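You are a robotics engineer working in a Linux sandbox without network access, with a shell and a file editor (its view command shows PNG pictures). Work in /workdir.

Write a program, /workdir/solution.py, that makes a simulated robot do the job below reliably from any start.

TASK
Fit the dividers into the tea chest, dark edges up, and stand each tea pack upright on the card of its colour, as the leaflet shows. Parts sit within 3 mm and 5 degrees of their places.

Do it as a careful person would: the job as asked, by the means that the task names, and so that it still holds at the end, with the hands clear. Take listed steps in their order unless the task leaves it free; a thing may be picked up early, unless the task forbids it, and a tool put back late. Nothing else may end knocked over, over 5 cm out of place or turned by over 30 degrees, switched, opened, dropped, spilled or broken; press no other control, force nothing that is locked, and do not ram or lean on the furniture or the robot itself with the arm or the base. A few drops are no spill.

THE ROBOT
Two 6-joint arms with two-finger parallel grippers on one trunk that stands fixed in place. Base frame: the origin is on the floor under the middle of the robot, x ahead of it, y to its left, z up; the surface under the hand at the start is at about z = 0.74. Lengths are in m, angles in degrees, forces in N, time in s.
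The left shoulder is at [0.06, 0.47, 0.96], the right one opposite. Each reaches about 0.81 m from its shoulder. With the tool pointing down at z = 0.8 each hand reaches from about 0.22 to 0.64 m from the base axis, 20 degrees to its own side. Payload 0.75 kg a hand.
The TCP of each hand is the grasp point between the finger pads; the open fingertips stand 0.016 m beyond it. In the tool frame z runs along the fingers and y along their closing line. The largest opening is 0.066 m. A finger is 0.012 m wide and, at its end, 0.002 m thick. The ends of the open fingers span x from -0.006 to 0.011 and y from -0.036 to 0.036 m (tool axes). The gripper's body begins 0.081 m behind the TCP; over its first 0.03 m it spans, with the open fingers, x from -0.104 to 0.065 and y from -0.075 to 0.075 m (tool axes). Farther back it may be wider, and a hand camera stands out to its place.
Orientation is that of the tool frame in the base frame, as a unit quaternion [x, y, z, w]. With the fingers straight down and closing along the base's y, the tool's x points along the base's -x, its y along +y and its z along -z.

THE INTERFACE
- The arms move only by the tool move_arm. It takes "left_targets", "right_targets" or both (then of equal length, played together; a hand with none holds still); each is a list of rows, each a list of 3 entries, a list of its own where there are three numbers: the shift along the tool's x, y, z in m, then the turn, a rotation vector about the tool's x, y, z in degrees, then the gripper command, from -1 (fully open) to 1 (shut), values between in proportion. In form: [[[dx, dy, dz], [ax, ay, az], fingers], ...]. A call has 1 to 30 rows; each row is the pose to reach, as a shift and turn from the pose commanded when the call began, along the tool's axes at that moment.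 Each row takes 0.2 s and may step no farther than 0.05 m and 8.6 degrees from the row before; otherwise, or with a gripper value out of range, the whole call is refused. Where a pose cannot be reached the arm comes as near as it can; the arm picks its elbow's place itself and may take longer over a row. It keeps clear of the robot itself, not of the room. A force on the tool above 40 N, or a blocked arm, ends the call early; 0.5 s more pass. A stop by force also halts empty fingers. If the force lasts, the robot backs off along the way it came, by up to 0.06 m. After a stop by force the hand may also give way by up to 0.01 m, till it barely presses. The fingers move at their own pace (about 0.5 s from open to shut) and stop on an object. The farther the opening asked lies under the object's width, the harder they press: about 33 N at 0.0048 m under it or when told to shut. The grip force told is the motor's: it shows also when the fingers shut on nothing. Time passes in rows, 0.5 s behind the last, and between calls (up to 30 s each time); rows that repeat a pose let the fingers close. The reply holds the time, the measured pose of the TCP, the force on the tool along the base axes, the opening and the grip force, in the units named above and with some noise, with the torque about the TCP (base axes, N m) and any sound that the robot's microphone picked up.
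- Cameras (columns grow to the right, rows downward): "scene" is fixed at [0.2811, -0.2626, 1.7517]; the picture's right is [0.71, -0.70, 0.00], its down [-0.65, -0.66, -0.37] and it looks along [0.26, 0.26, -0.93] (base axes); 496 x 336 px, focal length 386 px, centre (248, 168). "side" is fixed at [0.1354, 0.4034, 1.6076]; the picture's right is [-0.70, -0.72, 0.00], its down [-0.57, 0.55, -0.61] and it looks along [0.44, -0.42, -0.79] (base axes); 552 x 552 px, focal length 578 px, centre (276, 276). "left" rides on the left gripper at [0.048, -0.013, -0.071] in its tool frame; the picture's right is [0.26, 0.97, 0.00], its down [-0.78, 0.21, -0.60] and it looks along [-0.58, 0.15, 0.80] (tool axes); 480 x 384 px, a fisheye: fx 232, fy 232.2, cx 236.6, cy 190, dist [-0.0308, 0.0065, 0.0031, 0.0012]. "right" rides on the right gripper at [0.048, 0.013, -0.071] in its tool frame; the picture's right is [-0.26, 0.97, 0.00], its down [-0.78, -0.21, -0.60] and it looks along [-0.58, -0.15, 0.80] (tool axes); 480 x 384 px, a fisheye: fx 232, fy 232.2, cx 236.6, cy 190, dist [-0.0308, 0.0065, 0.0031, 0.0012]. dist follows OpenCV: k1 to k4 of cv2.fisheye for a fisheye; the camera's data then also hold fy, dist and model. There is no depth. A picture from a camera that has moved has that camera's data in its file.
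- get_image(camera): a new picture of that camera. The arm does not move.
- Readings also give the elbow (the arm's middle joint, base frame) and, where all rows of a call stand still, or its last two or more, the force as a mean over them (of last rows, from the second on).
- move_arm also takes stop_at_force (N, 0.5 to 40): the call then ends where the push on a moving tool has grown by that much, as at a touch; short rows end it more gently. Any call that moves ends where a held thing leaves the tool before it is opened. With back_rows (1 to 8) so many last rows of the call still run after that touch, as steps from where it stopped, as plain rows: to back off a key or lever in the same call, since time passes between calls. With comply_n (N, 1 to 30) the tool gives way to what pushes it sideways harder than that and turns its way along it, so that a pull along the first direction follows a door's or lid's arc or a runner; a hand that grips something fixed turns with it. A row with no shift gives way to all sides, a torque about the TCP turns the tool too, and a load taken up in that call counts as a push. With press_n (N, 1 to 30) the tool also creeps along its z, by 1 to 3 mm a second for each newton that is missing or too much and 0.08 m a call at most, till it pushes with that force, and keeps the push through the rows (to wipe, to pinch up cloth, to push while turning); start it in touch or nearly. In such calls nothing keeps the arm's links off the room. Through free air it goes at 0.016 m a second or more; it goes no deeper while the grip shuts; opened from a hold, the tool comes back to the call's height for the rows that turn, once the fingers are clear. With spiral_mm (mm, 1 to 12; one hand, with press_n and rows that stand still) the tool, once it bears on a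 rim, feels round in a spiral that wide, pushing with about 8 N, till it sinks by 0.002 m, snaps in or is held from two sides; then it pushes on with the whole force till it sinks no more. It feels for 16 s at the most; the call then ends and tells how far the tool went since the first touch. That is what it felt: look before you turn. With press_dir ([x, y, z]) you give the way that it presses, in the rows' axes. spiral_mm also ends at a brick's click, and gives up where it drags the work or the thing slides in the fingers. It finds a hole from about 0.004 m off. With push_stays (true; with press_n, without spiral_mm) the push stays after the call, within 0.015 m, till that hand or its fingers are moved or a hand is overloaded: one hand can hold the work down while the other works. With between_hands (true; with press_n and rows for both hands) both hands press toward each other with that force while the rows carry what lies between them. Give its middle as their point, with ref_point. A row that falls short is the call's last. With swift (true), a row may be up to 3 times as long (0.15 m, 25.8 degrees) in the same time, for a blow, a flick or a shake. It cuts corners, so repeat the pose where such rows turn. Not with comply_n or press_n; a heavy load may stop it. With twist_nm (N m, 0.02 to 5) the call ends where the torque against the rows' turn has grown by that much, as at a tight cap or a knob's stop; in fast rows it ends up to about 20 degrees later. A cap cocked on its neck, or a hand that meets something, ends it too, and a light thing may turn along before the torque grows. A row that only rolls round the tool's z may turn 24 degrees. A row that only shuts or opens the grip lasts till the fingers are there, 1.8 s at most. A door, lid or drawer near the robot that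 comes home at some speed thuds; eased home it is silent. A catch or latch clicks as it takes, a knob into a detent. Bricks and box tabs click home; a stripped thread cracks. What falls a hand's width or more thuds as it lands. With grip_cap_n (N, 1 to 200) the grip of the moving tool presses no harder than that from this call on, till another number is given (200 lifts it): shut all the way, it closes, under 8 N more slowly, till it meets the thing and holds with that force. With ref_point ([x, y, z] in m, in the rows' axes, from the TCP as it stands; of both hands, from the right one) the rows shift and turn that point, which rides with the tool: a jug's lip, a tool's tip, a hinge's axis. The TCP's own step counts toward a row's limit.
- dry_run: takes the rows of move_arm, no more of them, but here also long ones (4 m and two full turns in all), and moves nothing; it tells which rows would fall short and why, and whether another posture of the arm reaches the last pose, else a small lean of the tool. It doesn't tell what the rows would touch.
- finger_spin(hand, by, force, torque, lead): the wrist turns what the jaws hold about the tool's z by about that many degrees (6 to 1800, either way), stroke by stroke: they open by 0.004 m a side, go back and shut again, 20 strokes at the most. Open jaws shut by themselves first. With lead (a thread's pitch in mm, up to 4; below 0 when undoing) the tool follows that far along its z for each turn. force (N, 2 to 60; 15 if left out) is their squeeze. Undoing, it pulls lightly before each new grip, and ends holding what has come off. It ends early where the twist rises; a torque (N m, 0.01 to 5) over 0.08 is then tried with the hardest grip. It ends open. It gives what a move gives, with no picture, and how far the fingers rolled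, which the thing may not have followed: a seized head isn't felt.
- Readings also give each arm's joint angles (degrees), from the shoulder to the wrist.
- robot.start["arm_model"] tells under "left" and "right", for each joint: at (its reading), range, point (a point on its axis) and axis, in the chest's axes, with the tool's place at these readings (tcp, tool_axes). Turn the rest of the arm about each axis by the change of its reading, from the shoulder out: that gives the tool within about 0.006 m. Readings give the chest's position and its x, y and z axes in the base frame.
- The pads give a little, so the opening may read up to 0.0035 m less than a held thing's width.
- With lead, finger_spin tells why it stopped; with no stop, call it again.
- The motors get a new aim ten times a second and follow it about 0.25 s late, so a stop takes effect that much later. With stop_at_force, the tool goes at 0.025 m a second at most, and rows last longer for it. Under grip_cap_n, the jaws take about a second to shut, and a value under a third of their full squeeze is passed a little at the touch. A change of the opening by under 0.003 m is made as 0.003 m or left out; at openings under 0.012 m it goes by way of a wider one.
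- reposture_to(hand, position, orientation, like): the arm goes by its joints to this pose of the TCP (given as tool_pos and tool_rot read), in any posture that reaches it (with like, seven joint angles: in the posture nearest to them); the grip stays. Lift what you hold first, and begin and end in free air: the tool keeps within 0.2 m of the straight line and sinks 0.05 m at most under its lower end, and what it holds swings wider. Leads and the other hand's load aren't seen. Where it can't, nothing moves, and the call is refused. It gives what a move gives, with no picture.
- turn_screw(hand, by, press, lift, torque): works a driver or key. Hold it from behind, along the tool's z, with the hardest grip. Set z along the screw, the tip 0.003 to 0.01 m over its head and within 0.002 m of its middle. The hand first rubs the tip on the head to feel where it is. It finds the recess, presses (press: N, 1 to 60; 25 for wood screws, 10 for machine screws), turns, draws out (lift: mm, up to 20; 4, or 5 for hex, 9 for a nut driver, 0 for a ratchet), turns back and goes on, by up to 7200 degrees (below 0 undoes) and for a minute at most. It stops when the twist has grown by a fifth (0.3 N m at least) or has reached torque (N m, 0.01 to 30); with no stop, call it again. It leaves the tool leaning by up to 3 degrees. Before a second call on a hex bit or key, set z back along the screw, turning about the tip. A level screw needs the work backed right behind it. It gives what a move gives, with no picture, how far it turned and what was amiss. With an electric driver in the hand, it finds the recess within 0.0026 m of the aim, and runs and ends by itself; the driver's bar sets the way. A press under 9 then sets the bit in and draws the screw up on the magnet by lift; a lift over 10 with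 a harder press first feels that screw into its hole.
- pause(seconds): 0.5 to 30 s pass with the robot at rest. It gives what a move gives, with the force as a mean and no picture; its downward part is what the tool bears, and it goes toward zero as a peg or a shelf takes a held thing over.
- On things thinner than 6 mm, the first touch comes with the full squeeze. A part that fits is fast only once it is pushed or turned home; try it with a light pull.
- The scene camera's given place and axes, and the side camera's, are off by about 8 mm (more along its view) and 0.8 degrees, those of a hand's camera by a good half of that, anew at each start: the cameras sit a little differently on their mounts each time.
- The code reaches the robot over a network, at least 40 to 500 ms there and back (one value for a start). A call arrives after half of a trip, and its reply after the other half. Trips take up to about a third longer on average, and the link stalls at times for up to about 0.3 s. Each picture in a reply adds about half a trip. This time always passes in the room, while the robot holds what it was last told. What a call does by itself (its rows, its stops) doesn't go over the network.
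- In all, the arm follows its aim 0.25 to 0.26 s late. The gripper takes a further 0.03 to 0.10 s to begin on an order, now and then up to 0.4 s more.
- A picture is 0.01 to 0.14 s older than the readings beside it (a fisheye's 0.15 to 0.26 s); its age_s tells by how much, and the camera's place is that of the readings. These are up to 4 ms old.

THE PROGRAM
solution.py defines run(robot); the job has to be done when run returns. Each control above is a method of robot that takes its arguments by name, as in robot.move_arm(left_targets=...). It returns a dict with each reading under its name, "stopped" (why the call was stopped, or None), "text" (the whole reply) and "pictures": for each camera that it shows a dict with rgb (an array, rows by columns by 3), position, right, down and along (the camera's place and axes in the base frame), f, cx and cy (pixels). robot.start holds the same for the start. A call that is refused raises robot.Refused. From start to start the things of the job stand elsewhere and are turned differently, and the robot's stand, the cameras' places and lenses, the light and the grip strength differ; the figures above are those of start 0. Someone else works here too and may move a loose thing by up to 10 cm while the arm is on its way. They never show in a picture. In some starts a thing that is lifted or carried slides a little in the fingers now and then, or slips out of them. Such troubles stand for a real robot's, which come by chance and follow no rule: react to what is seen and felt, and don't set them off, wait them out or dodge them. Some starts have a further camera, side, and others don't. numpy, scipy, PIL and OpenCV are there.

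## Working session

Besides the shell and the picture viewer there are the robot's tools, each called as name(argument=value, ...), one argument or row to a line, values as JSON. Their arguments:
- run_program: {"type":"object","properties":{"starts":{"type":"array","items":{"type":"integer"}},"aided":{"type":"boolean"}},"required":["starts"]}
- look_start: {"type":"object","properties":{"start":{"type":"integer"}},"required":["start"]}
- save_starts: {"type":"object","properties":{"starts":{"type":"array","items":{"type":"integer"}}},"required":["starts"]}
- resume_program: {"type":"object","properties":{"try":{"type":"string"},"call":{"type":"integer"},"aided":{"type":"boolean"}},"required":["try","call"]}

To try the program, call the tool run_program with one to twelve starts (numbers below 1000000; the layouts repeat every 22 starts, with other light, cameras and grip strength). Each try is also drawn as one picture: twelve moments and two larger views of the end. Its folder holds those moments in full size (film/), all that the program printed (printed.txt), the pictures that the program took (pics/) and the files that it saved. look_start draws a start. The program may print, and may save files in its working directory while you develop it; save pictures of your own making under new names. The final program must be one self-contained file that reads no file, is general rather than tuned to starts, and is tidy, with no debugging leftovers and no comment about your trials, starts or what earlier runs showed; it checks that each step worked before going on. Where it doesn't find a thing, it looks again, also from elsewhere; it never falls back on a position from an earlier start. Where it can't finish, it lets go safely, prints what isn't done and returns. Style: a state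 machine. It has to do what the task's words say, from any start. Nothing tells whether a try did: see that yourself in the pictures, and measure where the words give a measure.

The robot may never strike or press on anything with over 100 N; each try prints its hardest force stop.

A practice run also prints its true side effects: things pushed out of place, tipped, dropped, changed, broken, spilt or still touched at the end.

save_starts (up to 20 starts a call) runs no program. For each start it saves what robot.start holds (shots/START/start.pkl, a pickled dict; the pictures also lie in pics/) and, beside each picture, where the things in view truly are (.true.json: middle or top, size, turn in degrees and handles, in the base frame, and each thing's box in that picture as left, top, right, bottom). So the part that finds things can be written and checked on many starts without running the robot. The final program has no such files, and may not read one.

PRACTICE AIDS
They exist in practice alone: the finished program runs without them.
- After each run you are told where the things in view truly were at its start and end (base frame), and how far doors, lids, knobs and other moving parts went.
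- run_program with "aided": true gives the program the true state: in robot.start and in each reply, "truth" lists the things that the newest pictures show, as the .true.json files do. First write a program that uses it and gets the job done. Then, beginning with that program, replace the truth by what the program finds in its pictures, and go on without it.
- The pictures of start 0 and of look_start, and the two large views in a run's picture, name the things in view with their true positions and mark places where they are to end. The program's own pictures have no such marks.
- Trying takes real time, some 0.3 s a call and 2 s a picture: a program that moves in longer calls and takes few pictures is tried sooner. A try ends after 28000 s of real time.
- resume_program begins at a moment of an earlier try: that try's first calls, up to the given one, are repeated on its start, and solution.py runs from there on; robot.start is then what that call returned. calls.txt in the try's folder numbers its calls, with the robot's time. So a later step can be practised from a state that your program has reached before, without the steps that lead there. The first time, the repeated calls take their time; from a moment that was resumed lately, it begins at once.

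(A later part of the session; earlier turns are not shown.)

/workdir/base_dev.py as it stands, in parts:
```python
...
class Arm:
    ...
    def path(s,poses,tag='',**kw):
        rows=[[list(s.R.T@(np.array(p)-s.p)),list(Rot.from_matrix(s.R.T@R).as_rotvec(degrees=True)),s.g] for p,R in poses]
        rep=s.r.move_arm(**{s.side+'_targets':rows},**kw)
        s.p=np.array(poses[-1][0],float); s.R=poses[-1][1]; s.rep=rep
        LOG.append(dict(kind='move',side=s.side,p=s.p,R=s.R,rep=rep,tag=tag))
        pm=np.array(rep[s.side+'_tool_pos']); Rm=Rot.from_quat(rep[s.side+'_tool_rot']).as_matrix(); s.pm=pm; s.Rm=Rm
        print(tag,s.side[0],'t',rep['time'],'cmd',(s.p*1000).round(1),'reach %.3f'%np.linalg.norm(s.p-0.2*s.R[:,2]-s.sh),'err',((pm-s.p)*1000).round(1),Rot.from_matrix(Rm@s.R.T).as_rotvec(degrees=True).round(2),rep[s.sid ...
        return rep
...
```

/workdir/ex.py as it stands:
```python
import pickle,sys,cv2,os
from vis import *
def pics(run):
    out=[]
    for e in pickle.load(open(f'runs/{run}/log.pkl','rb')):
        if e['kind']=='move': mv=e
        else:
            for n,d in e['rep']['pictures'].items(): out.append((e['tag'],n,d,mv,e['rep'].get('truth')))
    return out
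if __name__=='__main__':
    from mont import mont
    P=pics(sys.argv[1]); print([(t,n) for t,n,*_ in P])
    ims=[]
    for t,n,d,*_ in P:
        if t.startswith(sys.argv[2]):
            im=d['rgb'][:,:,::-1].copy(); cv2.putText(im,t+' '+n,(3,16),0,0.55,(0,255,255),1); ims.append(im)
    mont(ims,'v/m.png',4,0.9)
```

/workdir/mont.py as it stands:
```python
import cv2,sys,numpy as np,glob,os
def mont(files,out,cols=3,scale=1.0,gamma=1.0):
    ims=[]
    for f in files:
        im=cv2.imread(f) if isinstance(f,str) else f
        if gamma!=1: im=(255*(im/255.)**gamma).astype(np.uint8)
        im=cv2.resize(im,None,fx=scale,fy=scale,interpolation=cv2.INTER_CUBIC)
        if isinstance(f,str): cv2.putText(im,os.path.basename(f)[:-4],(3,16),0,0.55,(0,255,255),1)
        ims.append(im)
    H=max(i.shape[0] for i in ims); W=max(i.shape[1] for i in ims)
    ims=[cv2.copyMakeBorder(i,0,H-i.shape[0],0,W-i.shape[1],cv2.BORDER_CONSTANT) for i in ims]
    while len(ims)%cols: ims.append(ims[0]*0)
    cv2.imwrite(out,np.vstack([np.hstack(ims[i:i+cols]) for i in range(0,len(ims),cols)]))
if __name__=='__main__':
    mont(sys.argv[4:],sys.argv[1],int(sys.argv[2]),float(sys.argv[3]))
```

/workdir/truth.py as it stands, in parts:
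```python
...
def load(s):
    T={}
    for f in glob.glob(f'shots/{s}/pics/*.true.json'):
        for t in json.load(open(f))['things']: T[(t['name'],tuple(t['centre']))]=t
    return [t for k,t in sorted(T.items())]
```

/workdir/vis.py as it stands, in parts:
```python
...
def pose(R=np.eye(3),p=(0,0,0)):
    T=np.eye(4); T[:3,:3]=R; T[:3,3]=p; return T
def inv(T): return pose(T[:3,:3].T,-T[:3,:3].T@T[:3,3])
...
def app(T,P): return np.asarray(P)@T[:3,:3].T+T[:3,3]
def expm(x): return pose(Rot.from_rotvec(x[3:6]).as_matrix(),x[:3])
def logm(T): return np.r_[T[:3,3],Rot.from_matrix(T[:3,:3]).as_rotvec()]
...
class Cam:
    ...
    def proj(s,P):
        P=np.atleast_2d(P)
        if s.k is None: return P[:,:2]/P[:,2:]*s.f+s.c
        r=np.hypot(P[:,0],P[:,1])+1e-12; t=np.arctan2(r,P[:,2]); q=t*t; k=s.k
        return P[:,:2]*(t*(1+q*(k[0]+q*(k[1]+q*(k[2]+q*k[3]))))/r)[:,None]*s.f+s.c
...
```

View /workdir/v/m1.png

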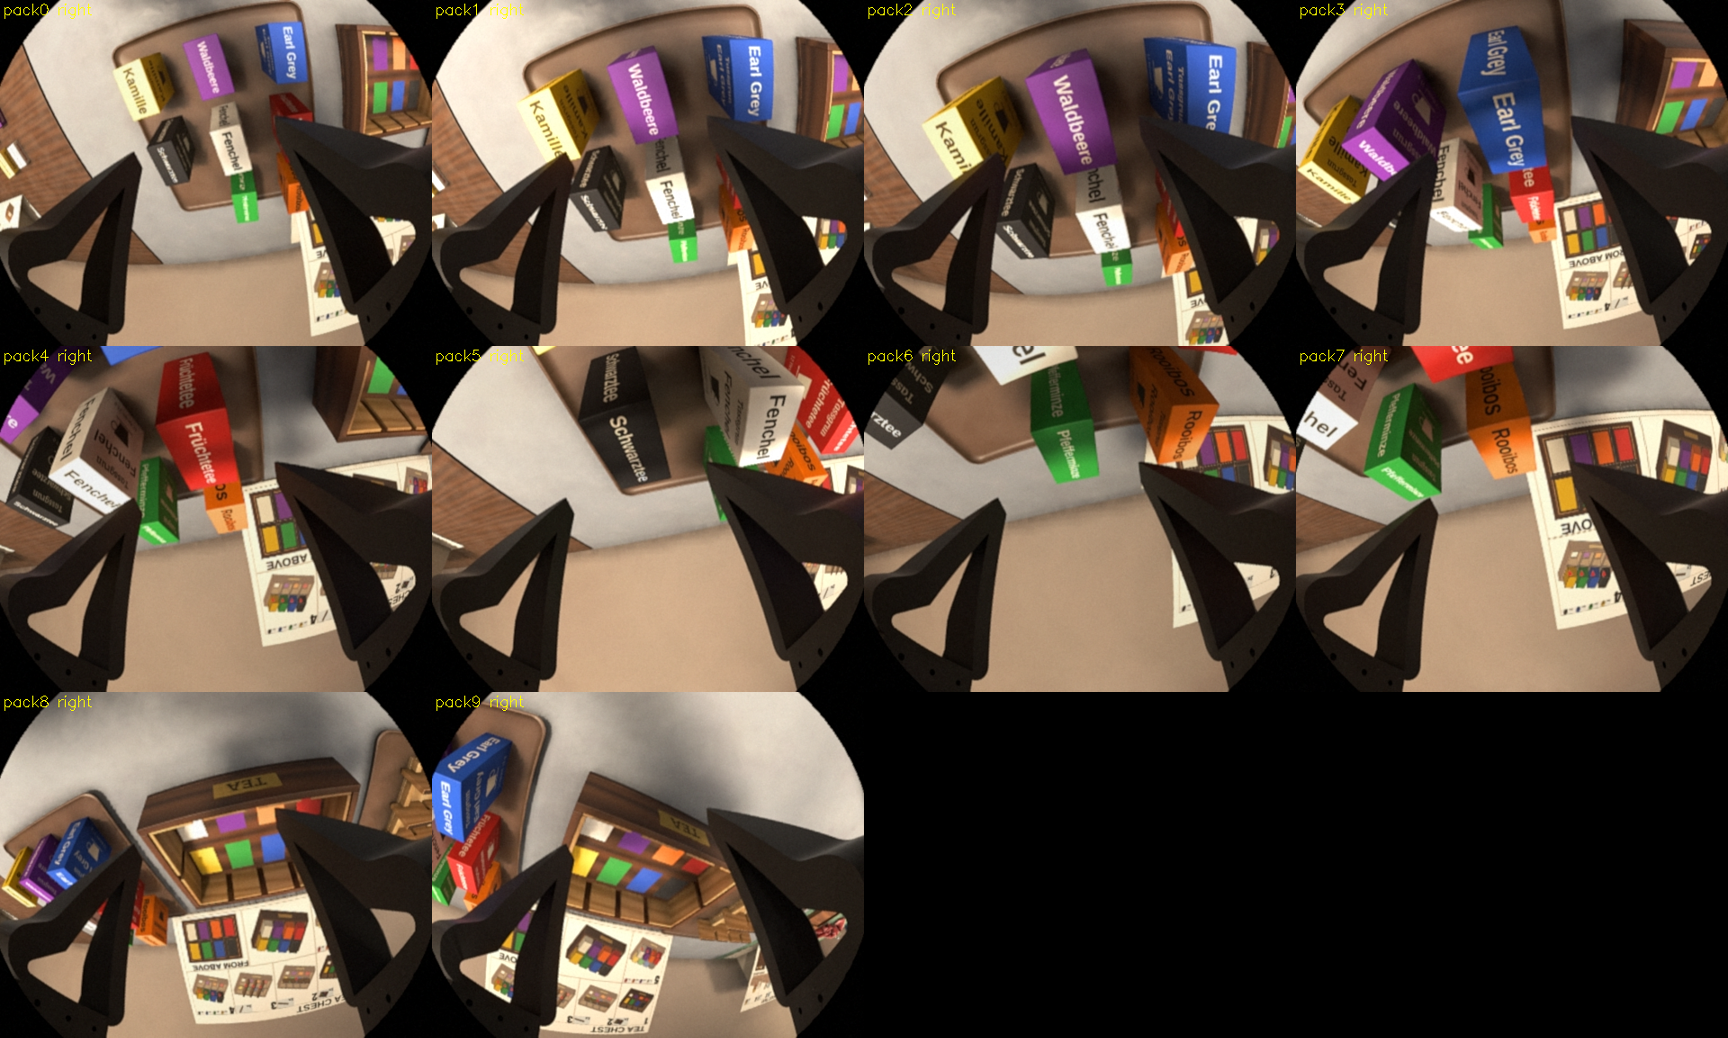

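View /workdir/v/m.png

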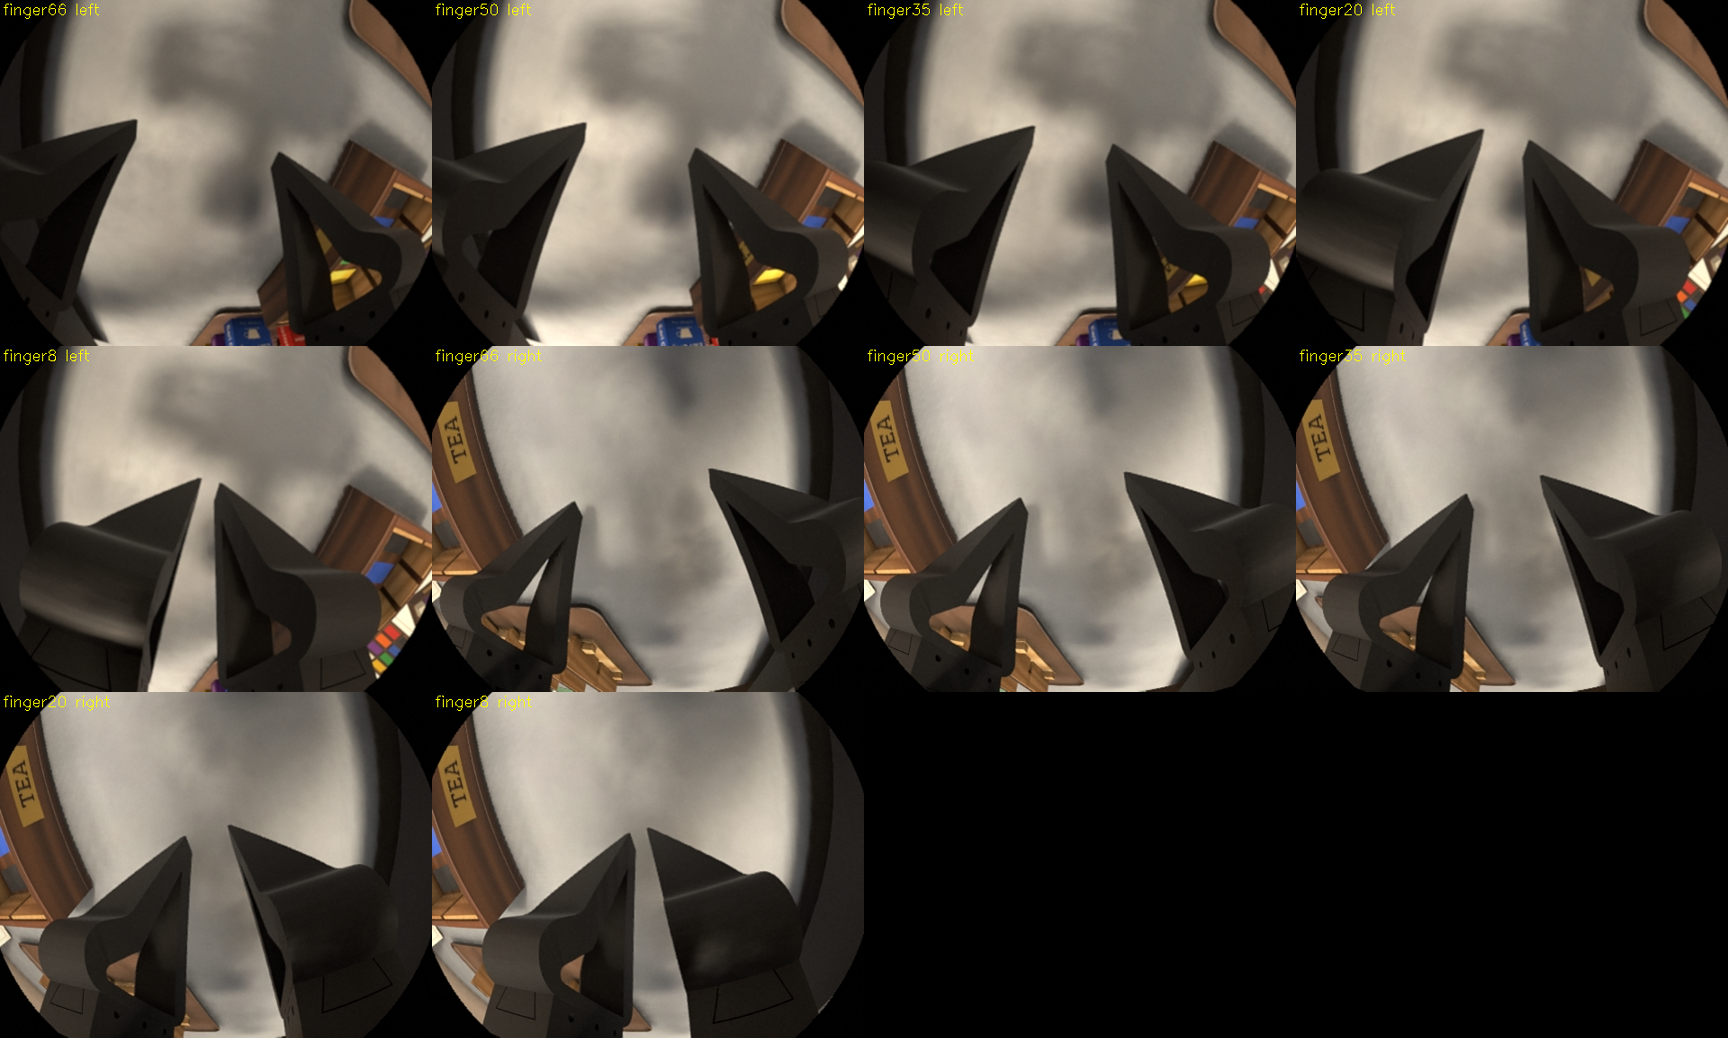

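```bash
cd /workdir && cat > fsets.py <<'E'
from vis import *
sets={}
XN={'left':[],'right':[]}
for s in range(22):
    st=pickle.load(open(f'shots/{s}/start.pkl','rb'))
    for side in XN:
        c=Cam(st['pictures'][side]); Tm=pose(Rot.from_quat(st[side+'_tool_rot']).as_matrix(),st[side+'_tool_pos'])
        XN[side].append(inv(Tm)@c.T); sets[(s,side)]=[(c,st[side+'_width'])]
for side in XN:
    L=np.array([logm(x) for x in XN[side]]); XN[side]=expm(L.mean(0))
for s in(8,11,18):
    for e in pickle.load(open(f'runs/006_start{s}/log.pkl','rb')):
        if e['kind']=='move': mv=e
        elif e['tag'].startswith('finger'): sets[(s,e['side'])].append((Cam(e['rep']['pictures'][e['side']]),mv['rep'][e['side']+'_width']))
E
python3 - <<'E'
from fsets import *
from mont import mont
ims=[]
for k in (1,3,5):
    c,w=sets[(8,'left')][k]; print(w,c.f,c.c,c.k)
    ims.append(c.rgb[110:230,130:350,::-1])
ims.append(sets[(8,'right')][1][0].rgb[110:230,130:350,::-1])
mont(ims,'v/m.png',2,3.6,0.55)
for s in (0,1,2,3):
  for side in XN: c=sets[(s,side)][0][0]; print(c.f,c.c,c.k)
E
```

```text
0.0659 [232.  232.2] [236.6 190. ] [-0.0308  0.0065  0.0031  0.0012]
0.035 [232.  232.2] [236.6 190. ] [-0.0308  0.0065  0.0031  0.0012]
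0.008 [232.  232.2] [236.6 190. ] [-0.0308  0.0065  0.0031  0.0012]
[232.  232.2] [236.6 190. ] [-0.0308  0.0065  0.0031  0.0012]
[232.  232.2] [236.6 190. ] [-0.0308  0.0065  0.0031  0.0012]
[232.  232.2] [236.6 190. ] [-0.0308  0.0065  0.0031  0.0012]
[232.  232.2] [236.6 190. ] [-0.0308  0.0065  0.0031  0.0012]
[232.  232.2] [236.6 190. ] [-0.0308  0.0065  0.0031  0.0012]
[232.  232.2] [236.6 190. ] [-0.0308  0.0065  0.0031  0.0012]
[232.  232.2] [236.6 190. ] [-0.0308  0.0065  0.0031  0.0012]
[232.  232.2] [236.6 190. ] [-0.0308  0.0065  0.0031  0.0012]
```

View /workdir/v/m.png

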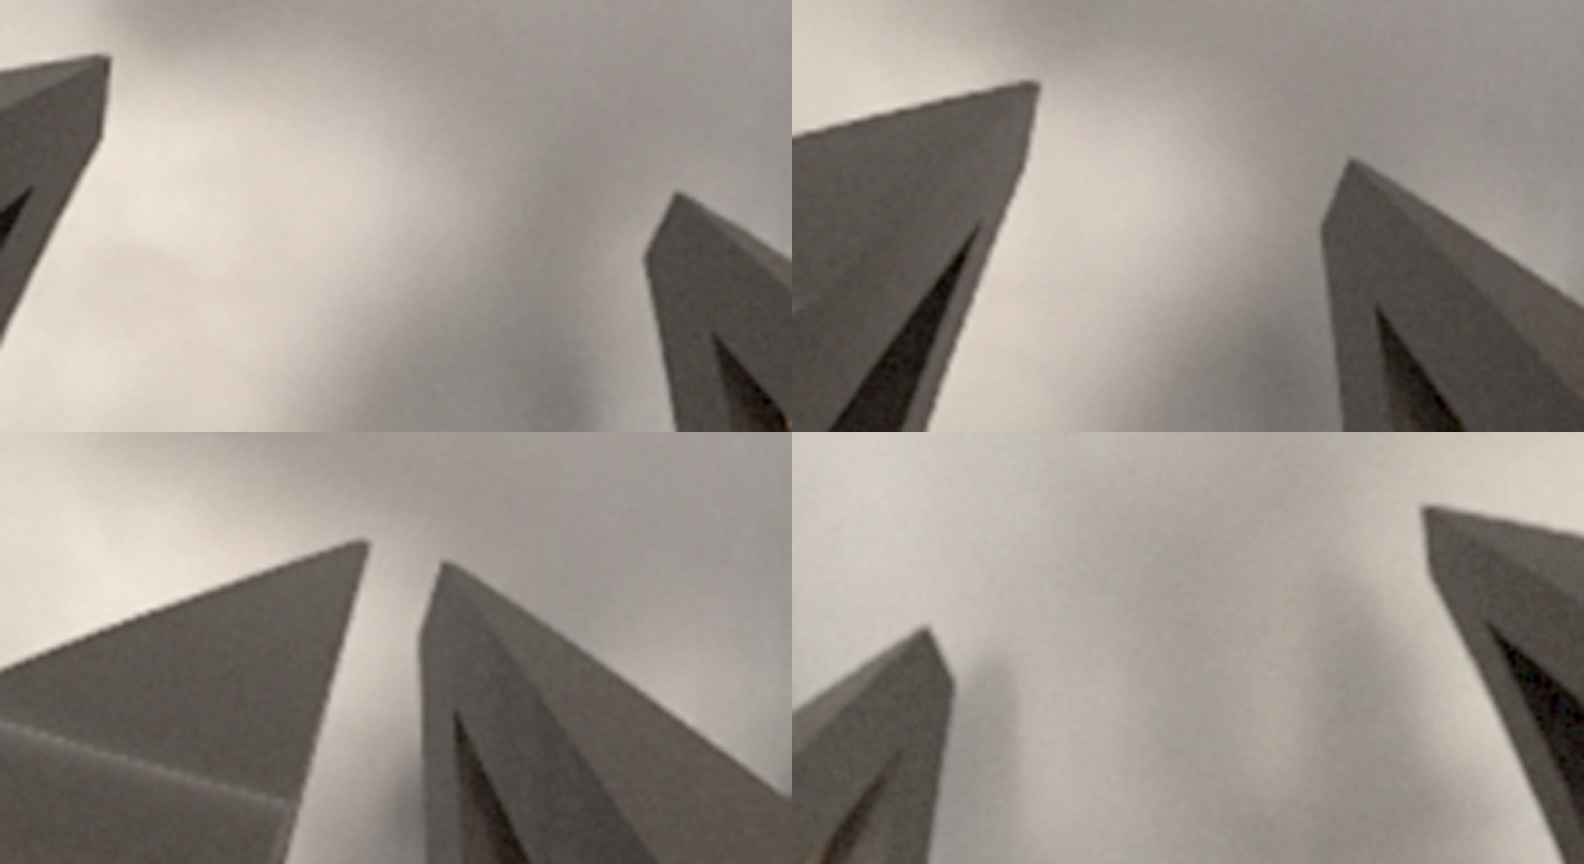

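```bash
mkdir -p /workdir/src && cd /workdir && cat > src/10_geometry.py <<'E'
import cv2
import numpy as np
from scipy.ndimage import gaussian_filter1d, grey_dilation
from scipy.spatial.transform import Rotation

MM = 0.001


# ---------------------------------------------------------------- geometry

def pose(rotation=np.eye(3), position=(0, 0, 0)):
    frame = np.eye(4)
    frame[:3, :3], frame[:3, 3] = rotation, position
    return frame


def shift(x=0.0, y=0.0, z=0.0):
    return pose(position=(x, y, z))


def turn(axis, degrees):
    return pose(Rotation.from_euler(axis, degrees, degrees=True).as_matrix())


def inverse(frame):
    return pose(frame[:3, :3].T, -frame[:3, :3].T @ frame[:3, 3])


def carry(frame, points):
    return np.asarray(points, float) @ frame[:3, :3].T + frame[:3, 3]


def from_vector(vector):
    """A frame from a shift (m) and a rotation vector (rad)."""
    return pose(Rotation.from_rotvec(vector[3:]).as_matrix(), vector[:3])


def to_vector(frame):
    return np.r_[frame[:3, 3], Rotation.from_matrix(frame[:3, :3]).as_rotvec()]


def orthonormal(columns):
    left, _, right = np.linalg.svd(np.array(columns, float).T)
    return left @ right


def unit(vectors):
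    return vectors / (np.linalg.norm(vectors, axis=-1, keepdims=True) + 1e-12)


def heading(frame):
    return np.degrees(np.arctan2(frame[1, 0], frame[0, 0]))


def wrapped(degrees, period=360.0):
    return (degrees + period / 2) % period - period / 2


def gap(first, second):
    """Distance (m) and angle (degrees) between two frames."""
    vector = to_vector(inverse(first) @ second)
    return np.linalg.norm(vector[:3]), np.degrees(np.linalg.norm(vector[3:]))


def blend(first, second, share):
    return first @ from_vector(share * to_vector(inverse(first) @ second))


def doubt(millimetres, degrees, frame=np.eye(4)):
    """Covariance of a pose that is unsure by so much along and about the axes of frame."""
    sigma = np.r_[np.broadcast_to(millimetres, 3) * MM, np.radians(np.broadcast_to(degrees, 3))]
    rotation = frame[:3, :3]
    lever = np.cross(frame[:3, 3], rotation.T).T
    adjoint = np.block([[rotation, lever], [np.zeros((3, 3)), rotation]])
    return adjoint @ np.diag(sigma ** 2) @ adjoint.T
E
cat > fitfinger.py <<'E'
from fsets import *
from scipy.optimize import least_squares
from scipy.sparse import lil_matrix
from mont import mont
np.set_printoptions(suppress=True,linewidth=200,precision=2)
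# vertices: A, B, C, A2, D
V0=np.array([(4.5,0,16),(-4.5,0,16),(-19.5,2.5,-44),(4.5,1,16),(16,10.5,-26)])/1000
E=[(0,1,5,(0,0,1)),(1,2,16,(0,-1,0)),(3,4,10,(1,0,0))]
def samp(V,w):
    P=[];D=[];S=[]
    for sg in(-1,1):
        W=(V+[0,w/2,0])*[1,sg,1]
        for a,b,n,s in E:
            u=(np.arange(n)+1)/(n+1); P.append(W[a]+(W[b]-W[a])*u[:,None]); D+=[(W[b]-W[a])*sg*(1 if a<3 else -1)]*n
    return np.vstack(P),np.array(D)
def prof(c,T,P,D,rng,gam):
    uv=c.proj(app(T,P)); tg=c.proj(app(T,P+D*1e-3))-uv; tg/=np.linalg.norm(tg,axis=1)[:,None]; n=np.c_[-tg[:,1],tg[:,0]]
    ss=np.arange(-rng-1,rng+1.01,0.25); g=cv2.GaussianBlur((c.rgb.mean(2).astype(np.float32)/255)**gam,(0,0),0.6)
    pr=sum(map_coordinates(g,[(uv[:,1:]+k*tg[:,1:])+n[:,1:]*ss,(uv[:,:1]+k*tg[:,:1])+n[:,:1]*ss],order=1) for k in(-1,0,1))/3
    return uv,n,ss,pr
def match(c,T,P,D,rng,gam=1.0):
    uv,n,ss,pr=prof(c,T,P,D,rng,gam)
    gr=(pr[:,8:]-pr[:,:-8]); s2=ss[4:-4]
    j=(gr*(pr[:,:-8]<0.35**gam)).argmax(1); a=np.arange(len(j))
    j=np.where(np.abs(np.arange(len(s2))-j[:,None])<5,gr,-1).argmax(1)
    ok=(j>0)&(j<len(s2)-1); j=np.clip(j,1,len(s2)-2)
    y0,y1,y2=gr[a,j-1],gr[a,j],gr[a,j+1]; off=s2[j]+0.125*(y0-y2)/np.minimum(y0-2*y1+y2,-1e-9)
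    return ok&(y1>(0.15 if gam==1 else 0.06)),uv+n*off[:,None],n
keys=list(sets)
def camres(k,x,V,M):
    T=inv(XN[k[1]]@expm(x))
    return np.concatenate([np.sum((c.proj(app(T,samp(V,w)[0][ok]))-q[ok])*n[ok],1) for (c,w),(ok,q,n) in zip(sets[k],M)]+[x[:3]/0.005*0.3,x[3:]/0.008*0.3])
def matches(k,x,V,rng,gam=1.0): return [match(c,inv(XN[k[1]]@expm(x)),*samp(V,w),rng,gam) for c,w in sets[k]]
if __name__=='__main__':
    X={k:np.zeros(6) for k in keys}; V=V0.copy()
    for k in keys:
        for rng in(30,20,10,6):
            M=matches(k,X[k],V,rng); X[k]=least_squares(lambda x:np.r_[camres(k,x,V,M),x[3:]*3000],X[k],loss='soft_l1',f_scale=rng/5,x_scale=1e-3,max_nfev=8).x
    for rng in(6,4,3,2):
        MM=[matches(k,X[k],V,rng) for k in keys]
        def res(x):
            W=x[-15:].reshape(5,3)
            return [camres(k,x[6*i:6*i+6],W,MM[i]) for i,k in enumerate(keys)]+[(W-V0)[2:,2]*1e4,(W-V0).ravel()*30]
        x0=np.r_[np.concatenate([X[k] for k in keys]),V.ravel()]; r0=res(x0)
        S=lil_matrix((sum(map(len,r0)),len(x0))); S[:,-15:]=1; o=0
        for i in range(len(keys)): S[o:o+len(r0[i]),6*i:6*i+6]=1; o+=len(r0[i])
        from scipy.optimize._numdiff import approx_derivative
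        x=x0
        for it in range(6):
            f=lambda x:np.concatenate(res(x)); r=f(x); J=approx_derivative(f,x,method='2-point',sparsity=S).toarray()
            isd=np.concatenate([np.r_[np.ones(len(a)-6),np.zeros(6)] for a in r0[:-2]]+[np.zeros(18)])
            w=1/(1+isd*(r/(rng/5))**2); x=x-np.linalg.solve(J.T@(J*w[:,None]),J.T@(r*w))
        V=x[-15:].reshape(5,3); X={k:x[6*i:6*i+6] for i,k in enumerate(keys)}
        print(rng,np.median(np.abs(r)),len(r),(V*1000).round(2).tolist())
    for side in XN:
        L=np.array([X[k] for k in keys if k[1]==side])*np.r_[[1000]*3,[57.3]*3]; print(side,L.mean(0),L.std(0)); print(L[[8,11,18]])
    pickle.dump((V,X),open('fing1.pkl','wb'))
E
time python3 fitfinger.py
```

```text
6 0.1193429189333739 3727 [[4.02, 0.09, 14.77], [-0.92, -0.21, 14.09], [-21.66, 5.55, -44.01], [8.39, 0.79, 16.0], [17.89, 16.33, -26.0]]
4 0.10521468476471013 3734 [[9.08, 0.18, 15.35], [-1.2, -0.08, 14.58], [-22.56, 5.94, -44.0], [8.3, 1.13, 16.0], [16.86, 19.32, -26.0]]
3 0.103435857470803 3716 [[18.38, 0.21, 15.66], [-1.22, -0.1, 14.69], [-22.72, 5.97, -44.0], [8.24, 1.34, 16.0], [16.64, 19.89, -26.0]]
2 0.09779131660978106 3427 [[10.63, -0.05, 14.8], [-1.19, -0.1, 14.72], [-22.68, 5.96, -44.0], [8.27, 1.34, 16.0], [16.67, 19.89, -26.0]]
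left [ 1.14 -0.24 -1.08 -0.03  0.37  0.07] [2.26 2.46 5.55 0.23 0.22 0.27]
[[ 0.28  0.    4.37 -0.02  0.07  0.25]
 [ 1.68 -2.04  0.33 -0.09  0.43  0.39]
 [ 3.31 -2.74  3.85 -0.1   0.33  0.59]]
right [ 0.95  0.44  1.11 -0.05  0.02  0.04] [3.41 3.25 6.23 0.28 0.32 0.29]
[[-0.05  1.12 -8.62 -0.05  0.14  0.18]
 [ 4.17 -2.05  6.26  0.11  0.15  0.39]
 [ 1.64 -3.79  0.02 -0.1   0.16  0.25]]
real	0m8.268s
user	0m10.829s
sys	0m0.104s
```

```bash
cd /workdir && python3 - <<'E'
from fitfinger import *
V,X=pickle.load(open('fing1.pkl','rb'))
for k in [(8,'left'),(8,'right'),(11,'left'),(11,'right'),(18,'left'),(18,'right')]:
    c,w=sets[k][2]; T=inv(XN[k[1]]@expm(X[k]))
    # raw pixels against signed distance to inner edge
    W=(V+[0,w/2,0]); L=c.proj(app(T,np.linspace(W[1],W[2],2000)[100:900]))
    yy,xx=np.mgrid[:384,:480]; from scipy.spatial import cKDTree
    p=np.c_[xx.ravel(),yy.ravel()]; d,i=cKDTree(L).query(p,distance_upper_bound=6); ok=(d<6)&(i>0)&(i<len(L)-1)
    d=d[ok]*np.sign(L[i[ok],0]-p[ok,0]); g=c.rgb.mean(2).ravel()[ok]
    print(k,[int(g[np.abs(d-s)<0.25].mean()) for s in np.arange(-4,4.1,0.5)])
# exposure changes
from ex import pics
for r in('006_start8','006_start11','006_start18'):
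    print([ (t[:5],int(np.percentile(d['rgb'],90)),int(d['rgb'][300:340,40:120].mean())) for t,n,d,*_ in pics(r)[4::2]])
E
python3 - <<'E'
import sys; sys.path.insert(0,'/workdir')
import os; os.chdir('/workdir')
from ex import *
from mont import mont
ims=[]
for r in('006_start8','006_start11','006_start18'):
    for t,n,d,*_ in pics(r):
        if t=='div7': ims.append(d['rgb'][0:260,170:470,::-1])
mont(ims,'v/m.png',3,2.1,0.8)
E
```

```text
(8, 'left') [31, 31, 31, 30, 29, 29, 33, 45, 61, 82, 96, 99, 100, 98, 98, 96, 98]
(8, 'right') [38, 38, 37, 36, 36, 39, 49, 68, 89, 112, 130, 143, 146, 148, 146, 145, 143]
(11, 'left') [33, 33, 33, 32, 31, 31, 35, 44, 64, 79, 87, 96, 92, 95, 90, 93, 89]
(11, 'right') [40, 40, 40, 40, 39, 41, 46, 54, 70, 85, 98, 106, 109, 108, 108, 107, 105]
(18, 'left') [34, 35, 34, 34, 34, 37, 42, 54, 69, 81, 94, 100, 103, 103, 103, 102, 101]
(18, 'right') [46, 46, 46, 45, 43, 43, 52, 73, 105, 136, 158, 172, 172, 173, 169, 169, 168]
[('finge', 162, 27), ('finge', 171, 37), ('finge', 165, 77), ('scene', 187, 166), ('div1', 166, 86), ('div3', 205, 85), ('div5', 189, 62), ('div7', 172, 31), ('div9', 187, 40), ('pack0', 195, 29), ('pack2', 188, 25), ('pack4', 177, 24), ('pack6', 171, 24), ('pack8', 183, 23)]
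[('finge', 222, 19), ('finge', 178, 48), ('finge', 193, 53), ('scene', 167, 116), ('div1', 193, 80), ('div3', 212, 76), ('div5', 213, 66), ('div7', 218, 67), ('div9', 231, 75), ('pack0', 206, 79), ('pack2', 197, 64), ('pack4', 183, 83), ('pack6', 179, 82), ('pack8', 193, 84)]
[('finge', 175, 35), ('finge', 191, 60), ('finge', 172, 55), ('scene', 185, 73), ('div1', 180, 56), ('div3', 171, 67), ('div5', 173, 77), ('div7', 186, 74), ('div9', 183, 71), ('pack0', 213, 68), ('pack2', 227, 57), ('pack4', 194, 73), ('pack6', 195, 74), ('pack8', 213, 74)]
```

View /workdir/v/m.png

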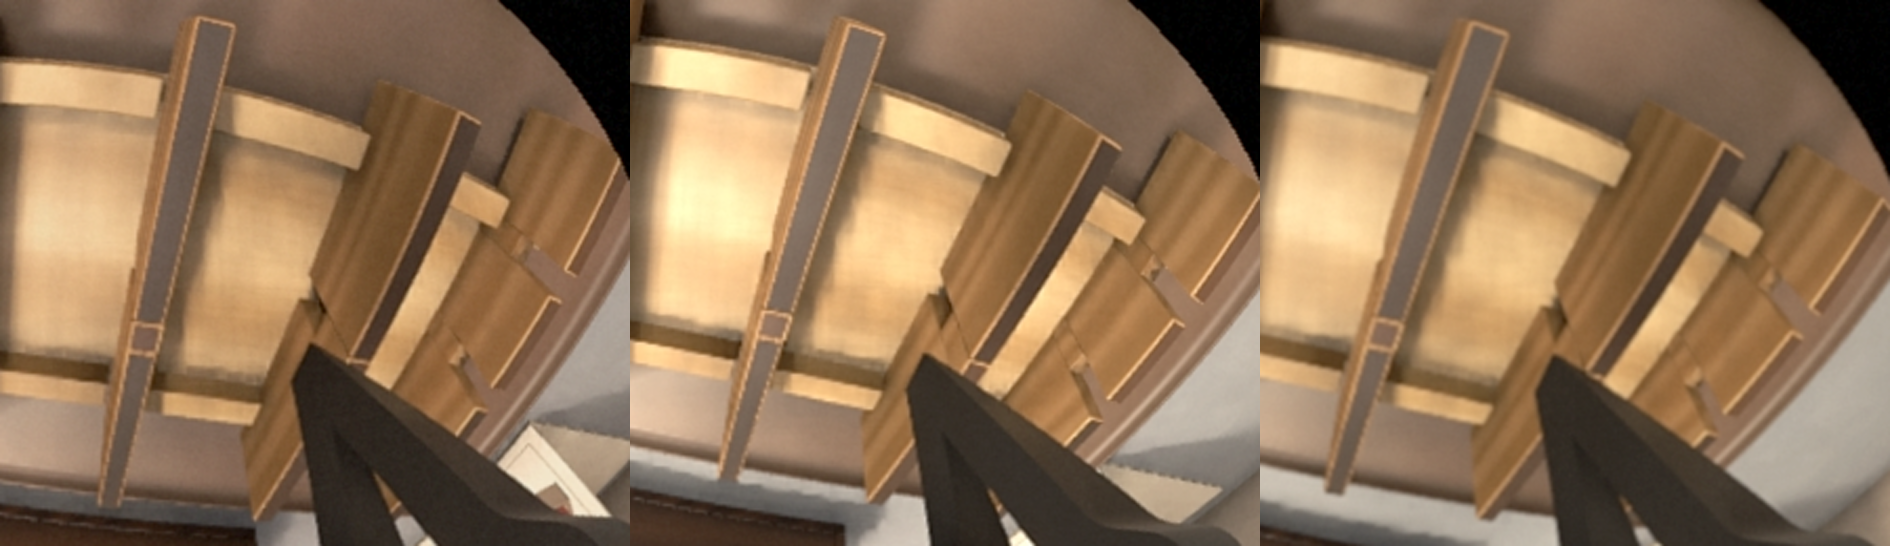

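```bash
cd /workdir && python3 - <<'E'
from ex import *
from mont import mont
ims=[]
for r in('004_start1','005_start1'):
    P=pics(r); print(r,[(i,t,n[0]) for i,(t,n,*_) in enumerate(P)])
P=pics('004_start1')
mont([d['rgb'][:,:,::-1] for t,n,d,*_ in P[:8]],'v/m.png',4,1.0,0.7)
E
```

```text
004_start1 [(0, 'chest0', 'l'), (1, 'chest1', 'l'), (2, 'chest2', 'l'), (3, 'chest3', 'l'), (4, 'chest4', 'l'), (5, 'chest5', 'l'), (6, 'chest6', 'l'), (7, 'chest7', 'l'), (8, 'chest8', 'l'), (9, 'div0', 'l'), (10, 'div1', 'l'), (11, 'div2', 'l'), (12, 'div3', 'l'), (13, 'div4', 'l'), (14, 'div5', 'l'), (15, 'div6', 'l'), (16, 'div7', 'l'), (17, 'div8', 'l'), (18, 'pack0', 'r'), (19, 'pack1', 'r'), (20, 'pack2', 'r'), (21, 'pack3', 'r'), (22, 'pack4', 'r')]
005_start1 [(0, 'wall0', 'l'), (1, 'wall1', 'l'), (2, 'wall2', 'l'), (3, 'wall3', 'l'), (4, 'wall4', 'l'), (5, 'scene', 's'), (6, 's', 'r'), (7, 'p0', 'r'), (8, 'step0_2', 'r'), (9, 'step0_4', 'r'), (10, 'step0_6', 'r'), (11, 'step0_8', 'r'), (12, 'step0_10', 'r'), (13, 'step0_12', 'r'), (14, 'step0_10', 'r'), (15, 'step0_8', 'r'), (16, 'step0_6', 'r'), (17, 'step0_4', 'r'), (18, 'step0_2', 'r'), (19, 'step0_0', 'r'), (20, 'step1_2', 'r'), (21, 'step1_4', 'r'), (22, 'step1_6', 'r'), (23, 'step1_8', 'r'), (24, 'step1_10', 'r'), (25, 'step1_12', 'r'), (26, 'step1_10', 'r'), (27, 'step1_8', 'r'), (28, 'step1_6', 'r'), (29, 'step1_4', 'r'), (30, 'step1_2', 'r'), (31, 'step1_0', 'r'), (32, 'step2_2', 'r'), (33, 'step2_4', 'r'), (34, 'step2_6', 'r'), (35, 'step2_8', 'r'), (36, 'step2_10', 'r'), (37, 'step2_12', 'r'), (38, 'step2_10', 'r'), (39, 'step2_8', 'r'), (40, 'step2_6', 'r'), (41, 'step2_4', 'r'), (42, 'step2_2', 'r'), (43, 'step2_0', 'r'), (44, 'yaw0', 'r'), (45, 'yaw1', 'r'), (46, 'yaw2', 'r'), (47, 'yaw3', 'r'), (48, 'yaw2',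 'r'), (49, 'yaw1', 'r'), (50, 'yaw0', 'r'), (51, 'yaw-1', 'r'), (52, 'yaw0', 'r'), (53, 'yaw0', 'r'), (54, 'yaw0', 'r'), (55, 'down(0, 0, 0)', 'r'), (56, 'down(1, 0, 0)', 'r'), (57, 'down(2, 0, 0)', 'r'), (58, 'down(2, 1, 0)', 'r'), (59, 'down(2, 2, 0)', 'r'), (60, 'down(0, 0, 0)', 'r'), (61, 'dith(0, 0, 0)', 'r'), (62, 'dith(1, 0, 0)', 'r'), (63, 'dith(2, 0, 0)', 'r'), (64, 'dith(2, 1, 0)', 'r'), (65, 'dith(2, 2, 0)', 'r'), (66, 'dith(2, 2, 1)', 'r'), (67, 'dith(2, 2, 2)', 'r'), (68, 'dith(0, 0, 0)', 'r')]
```

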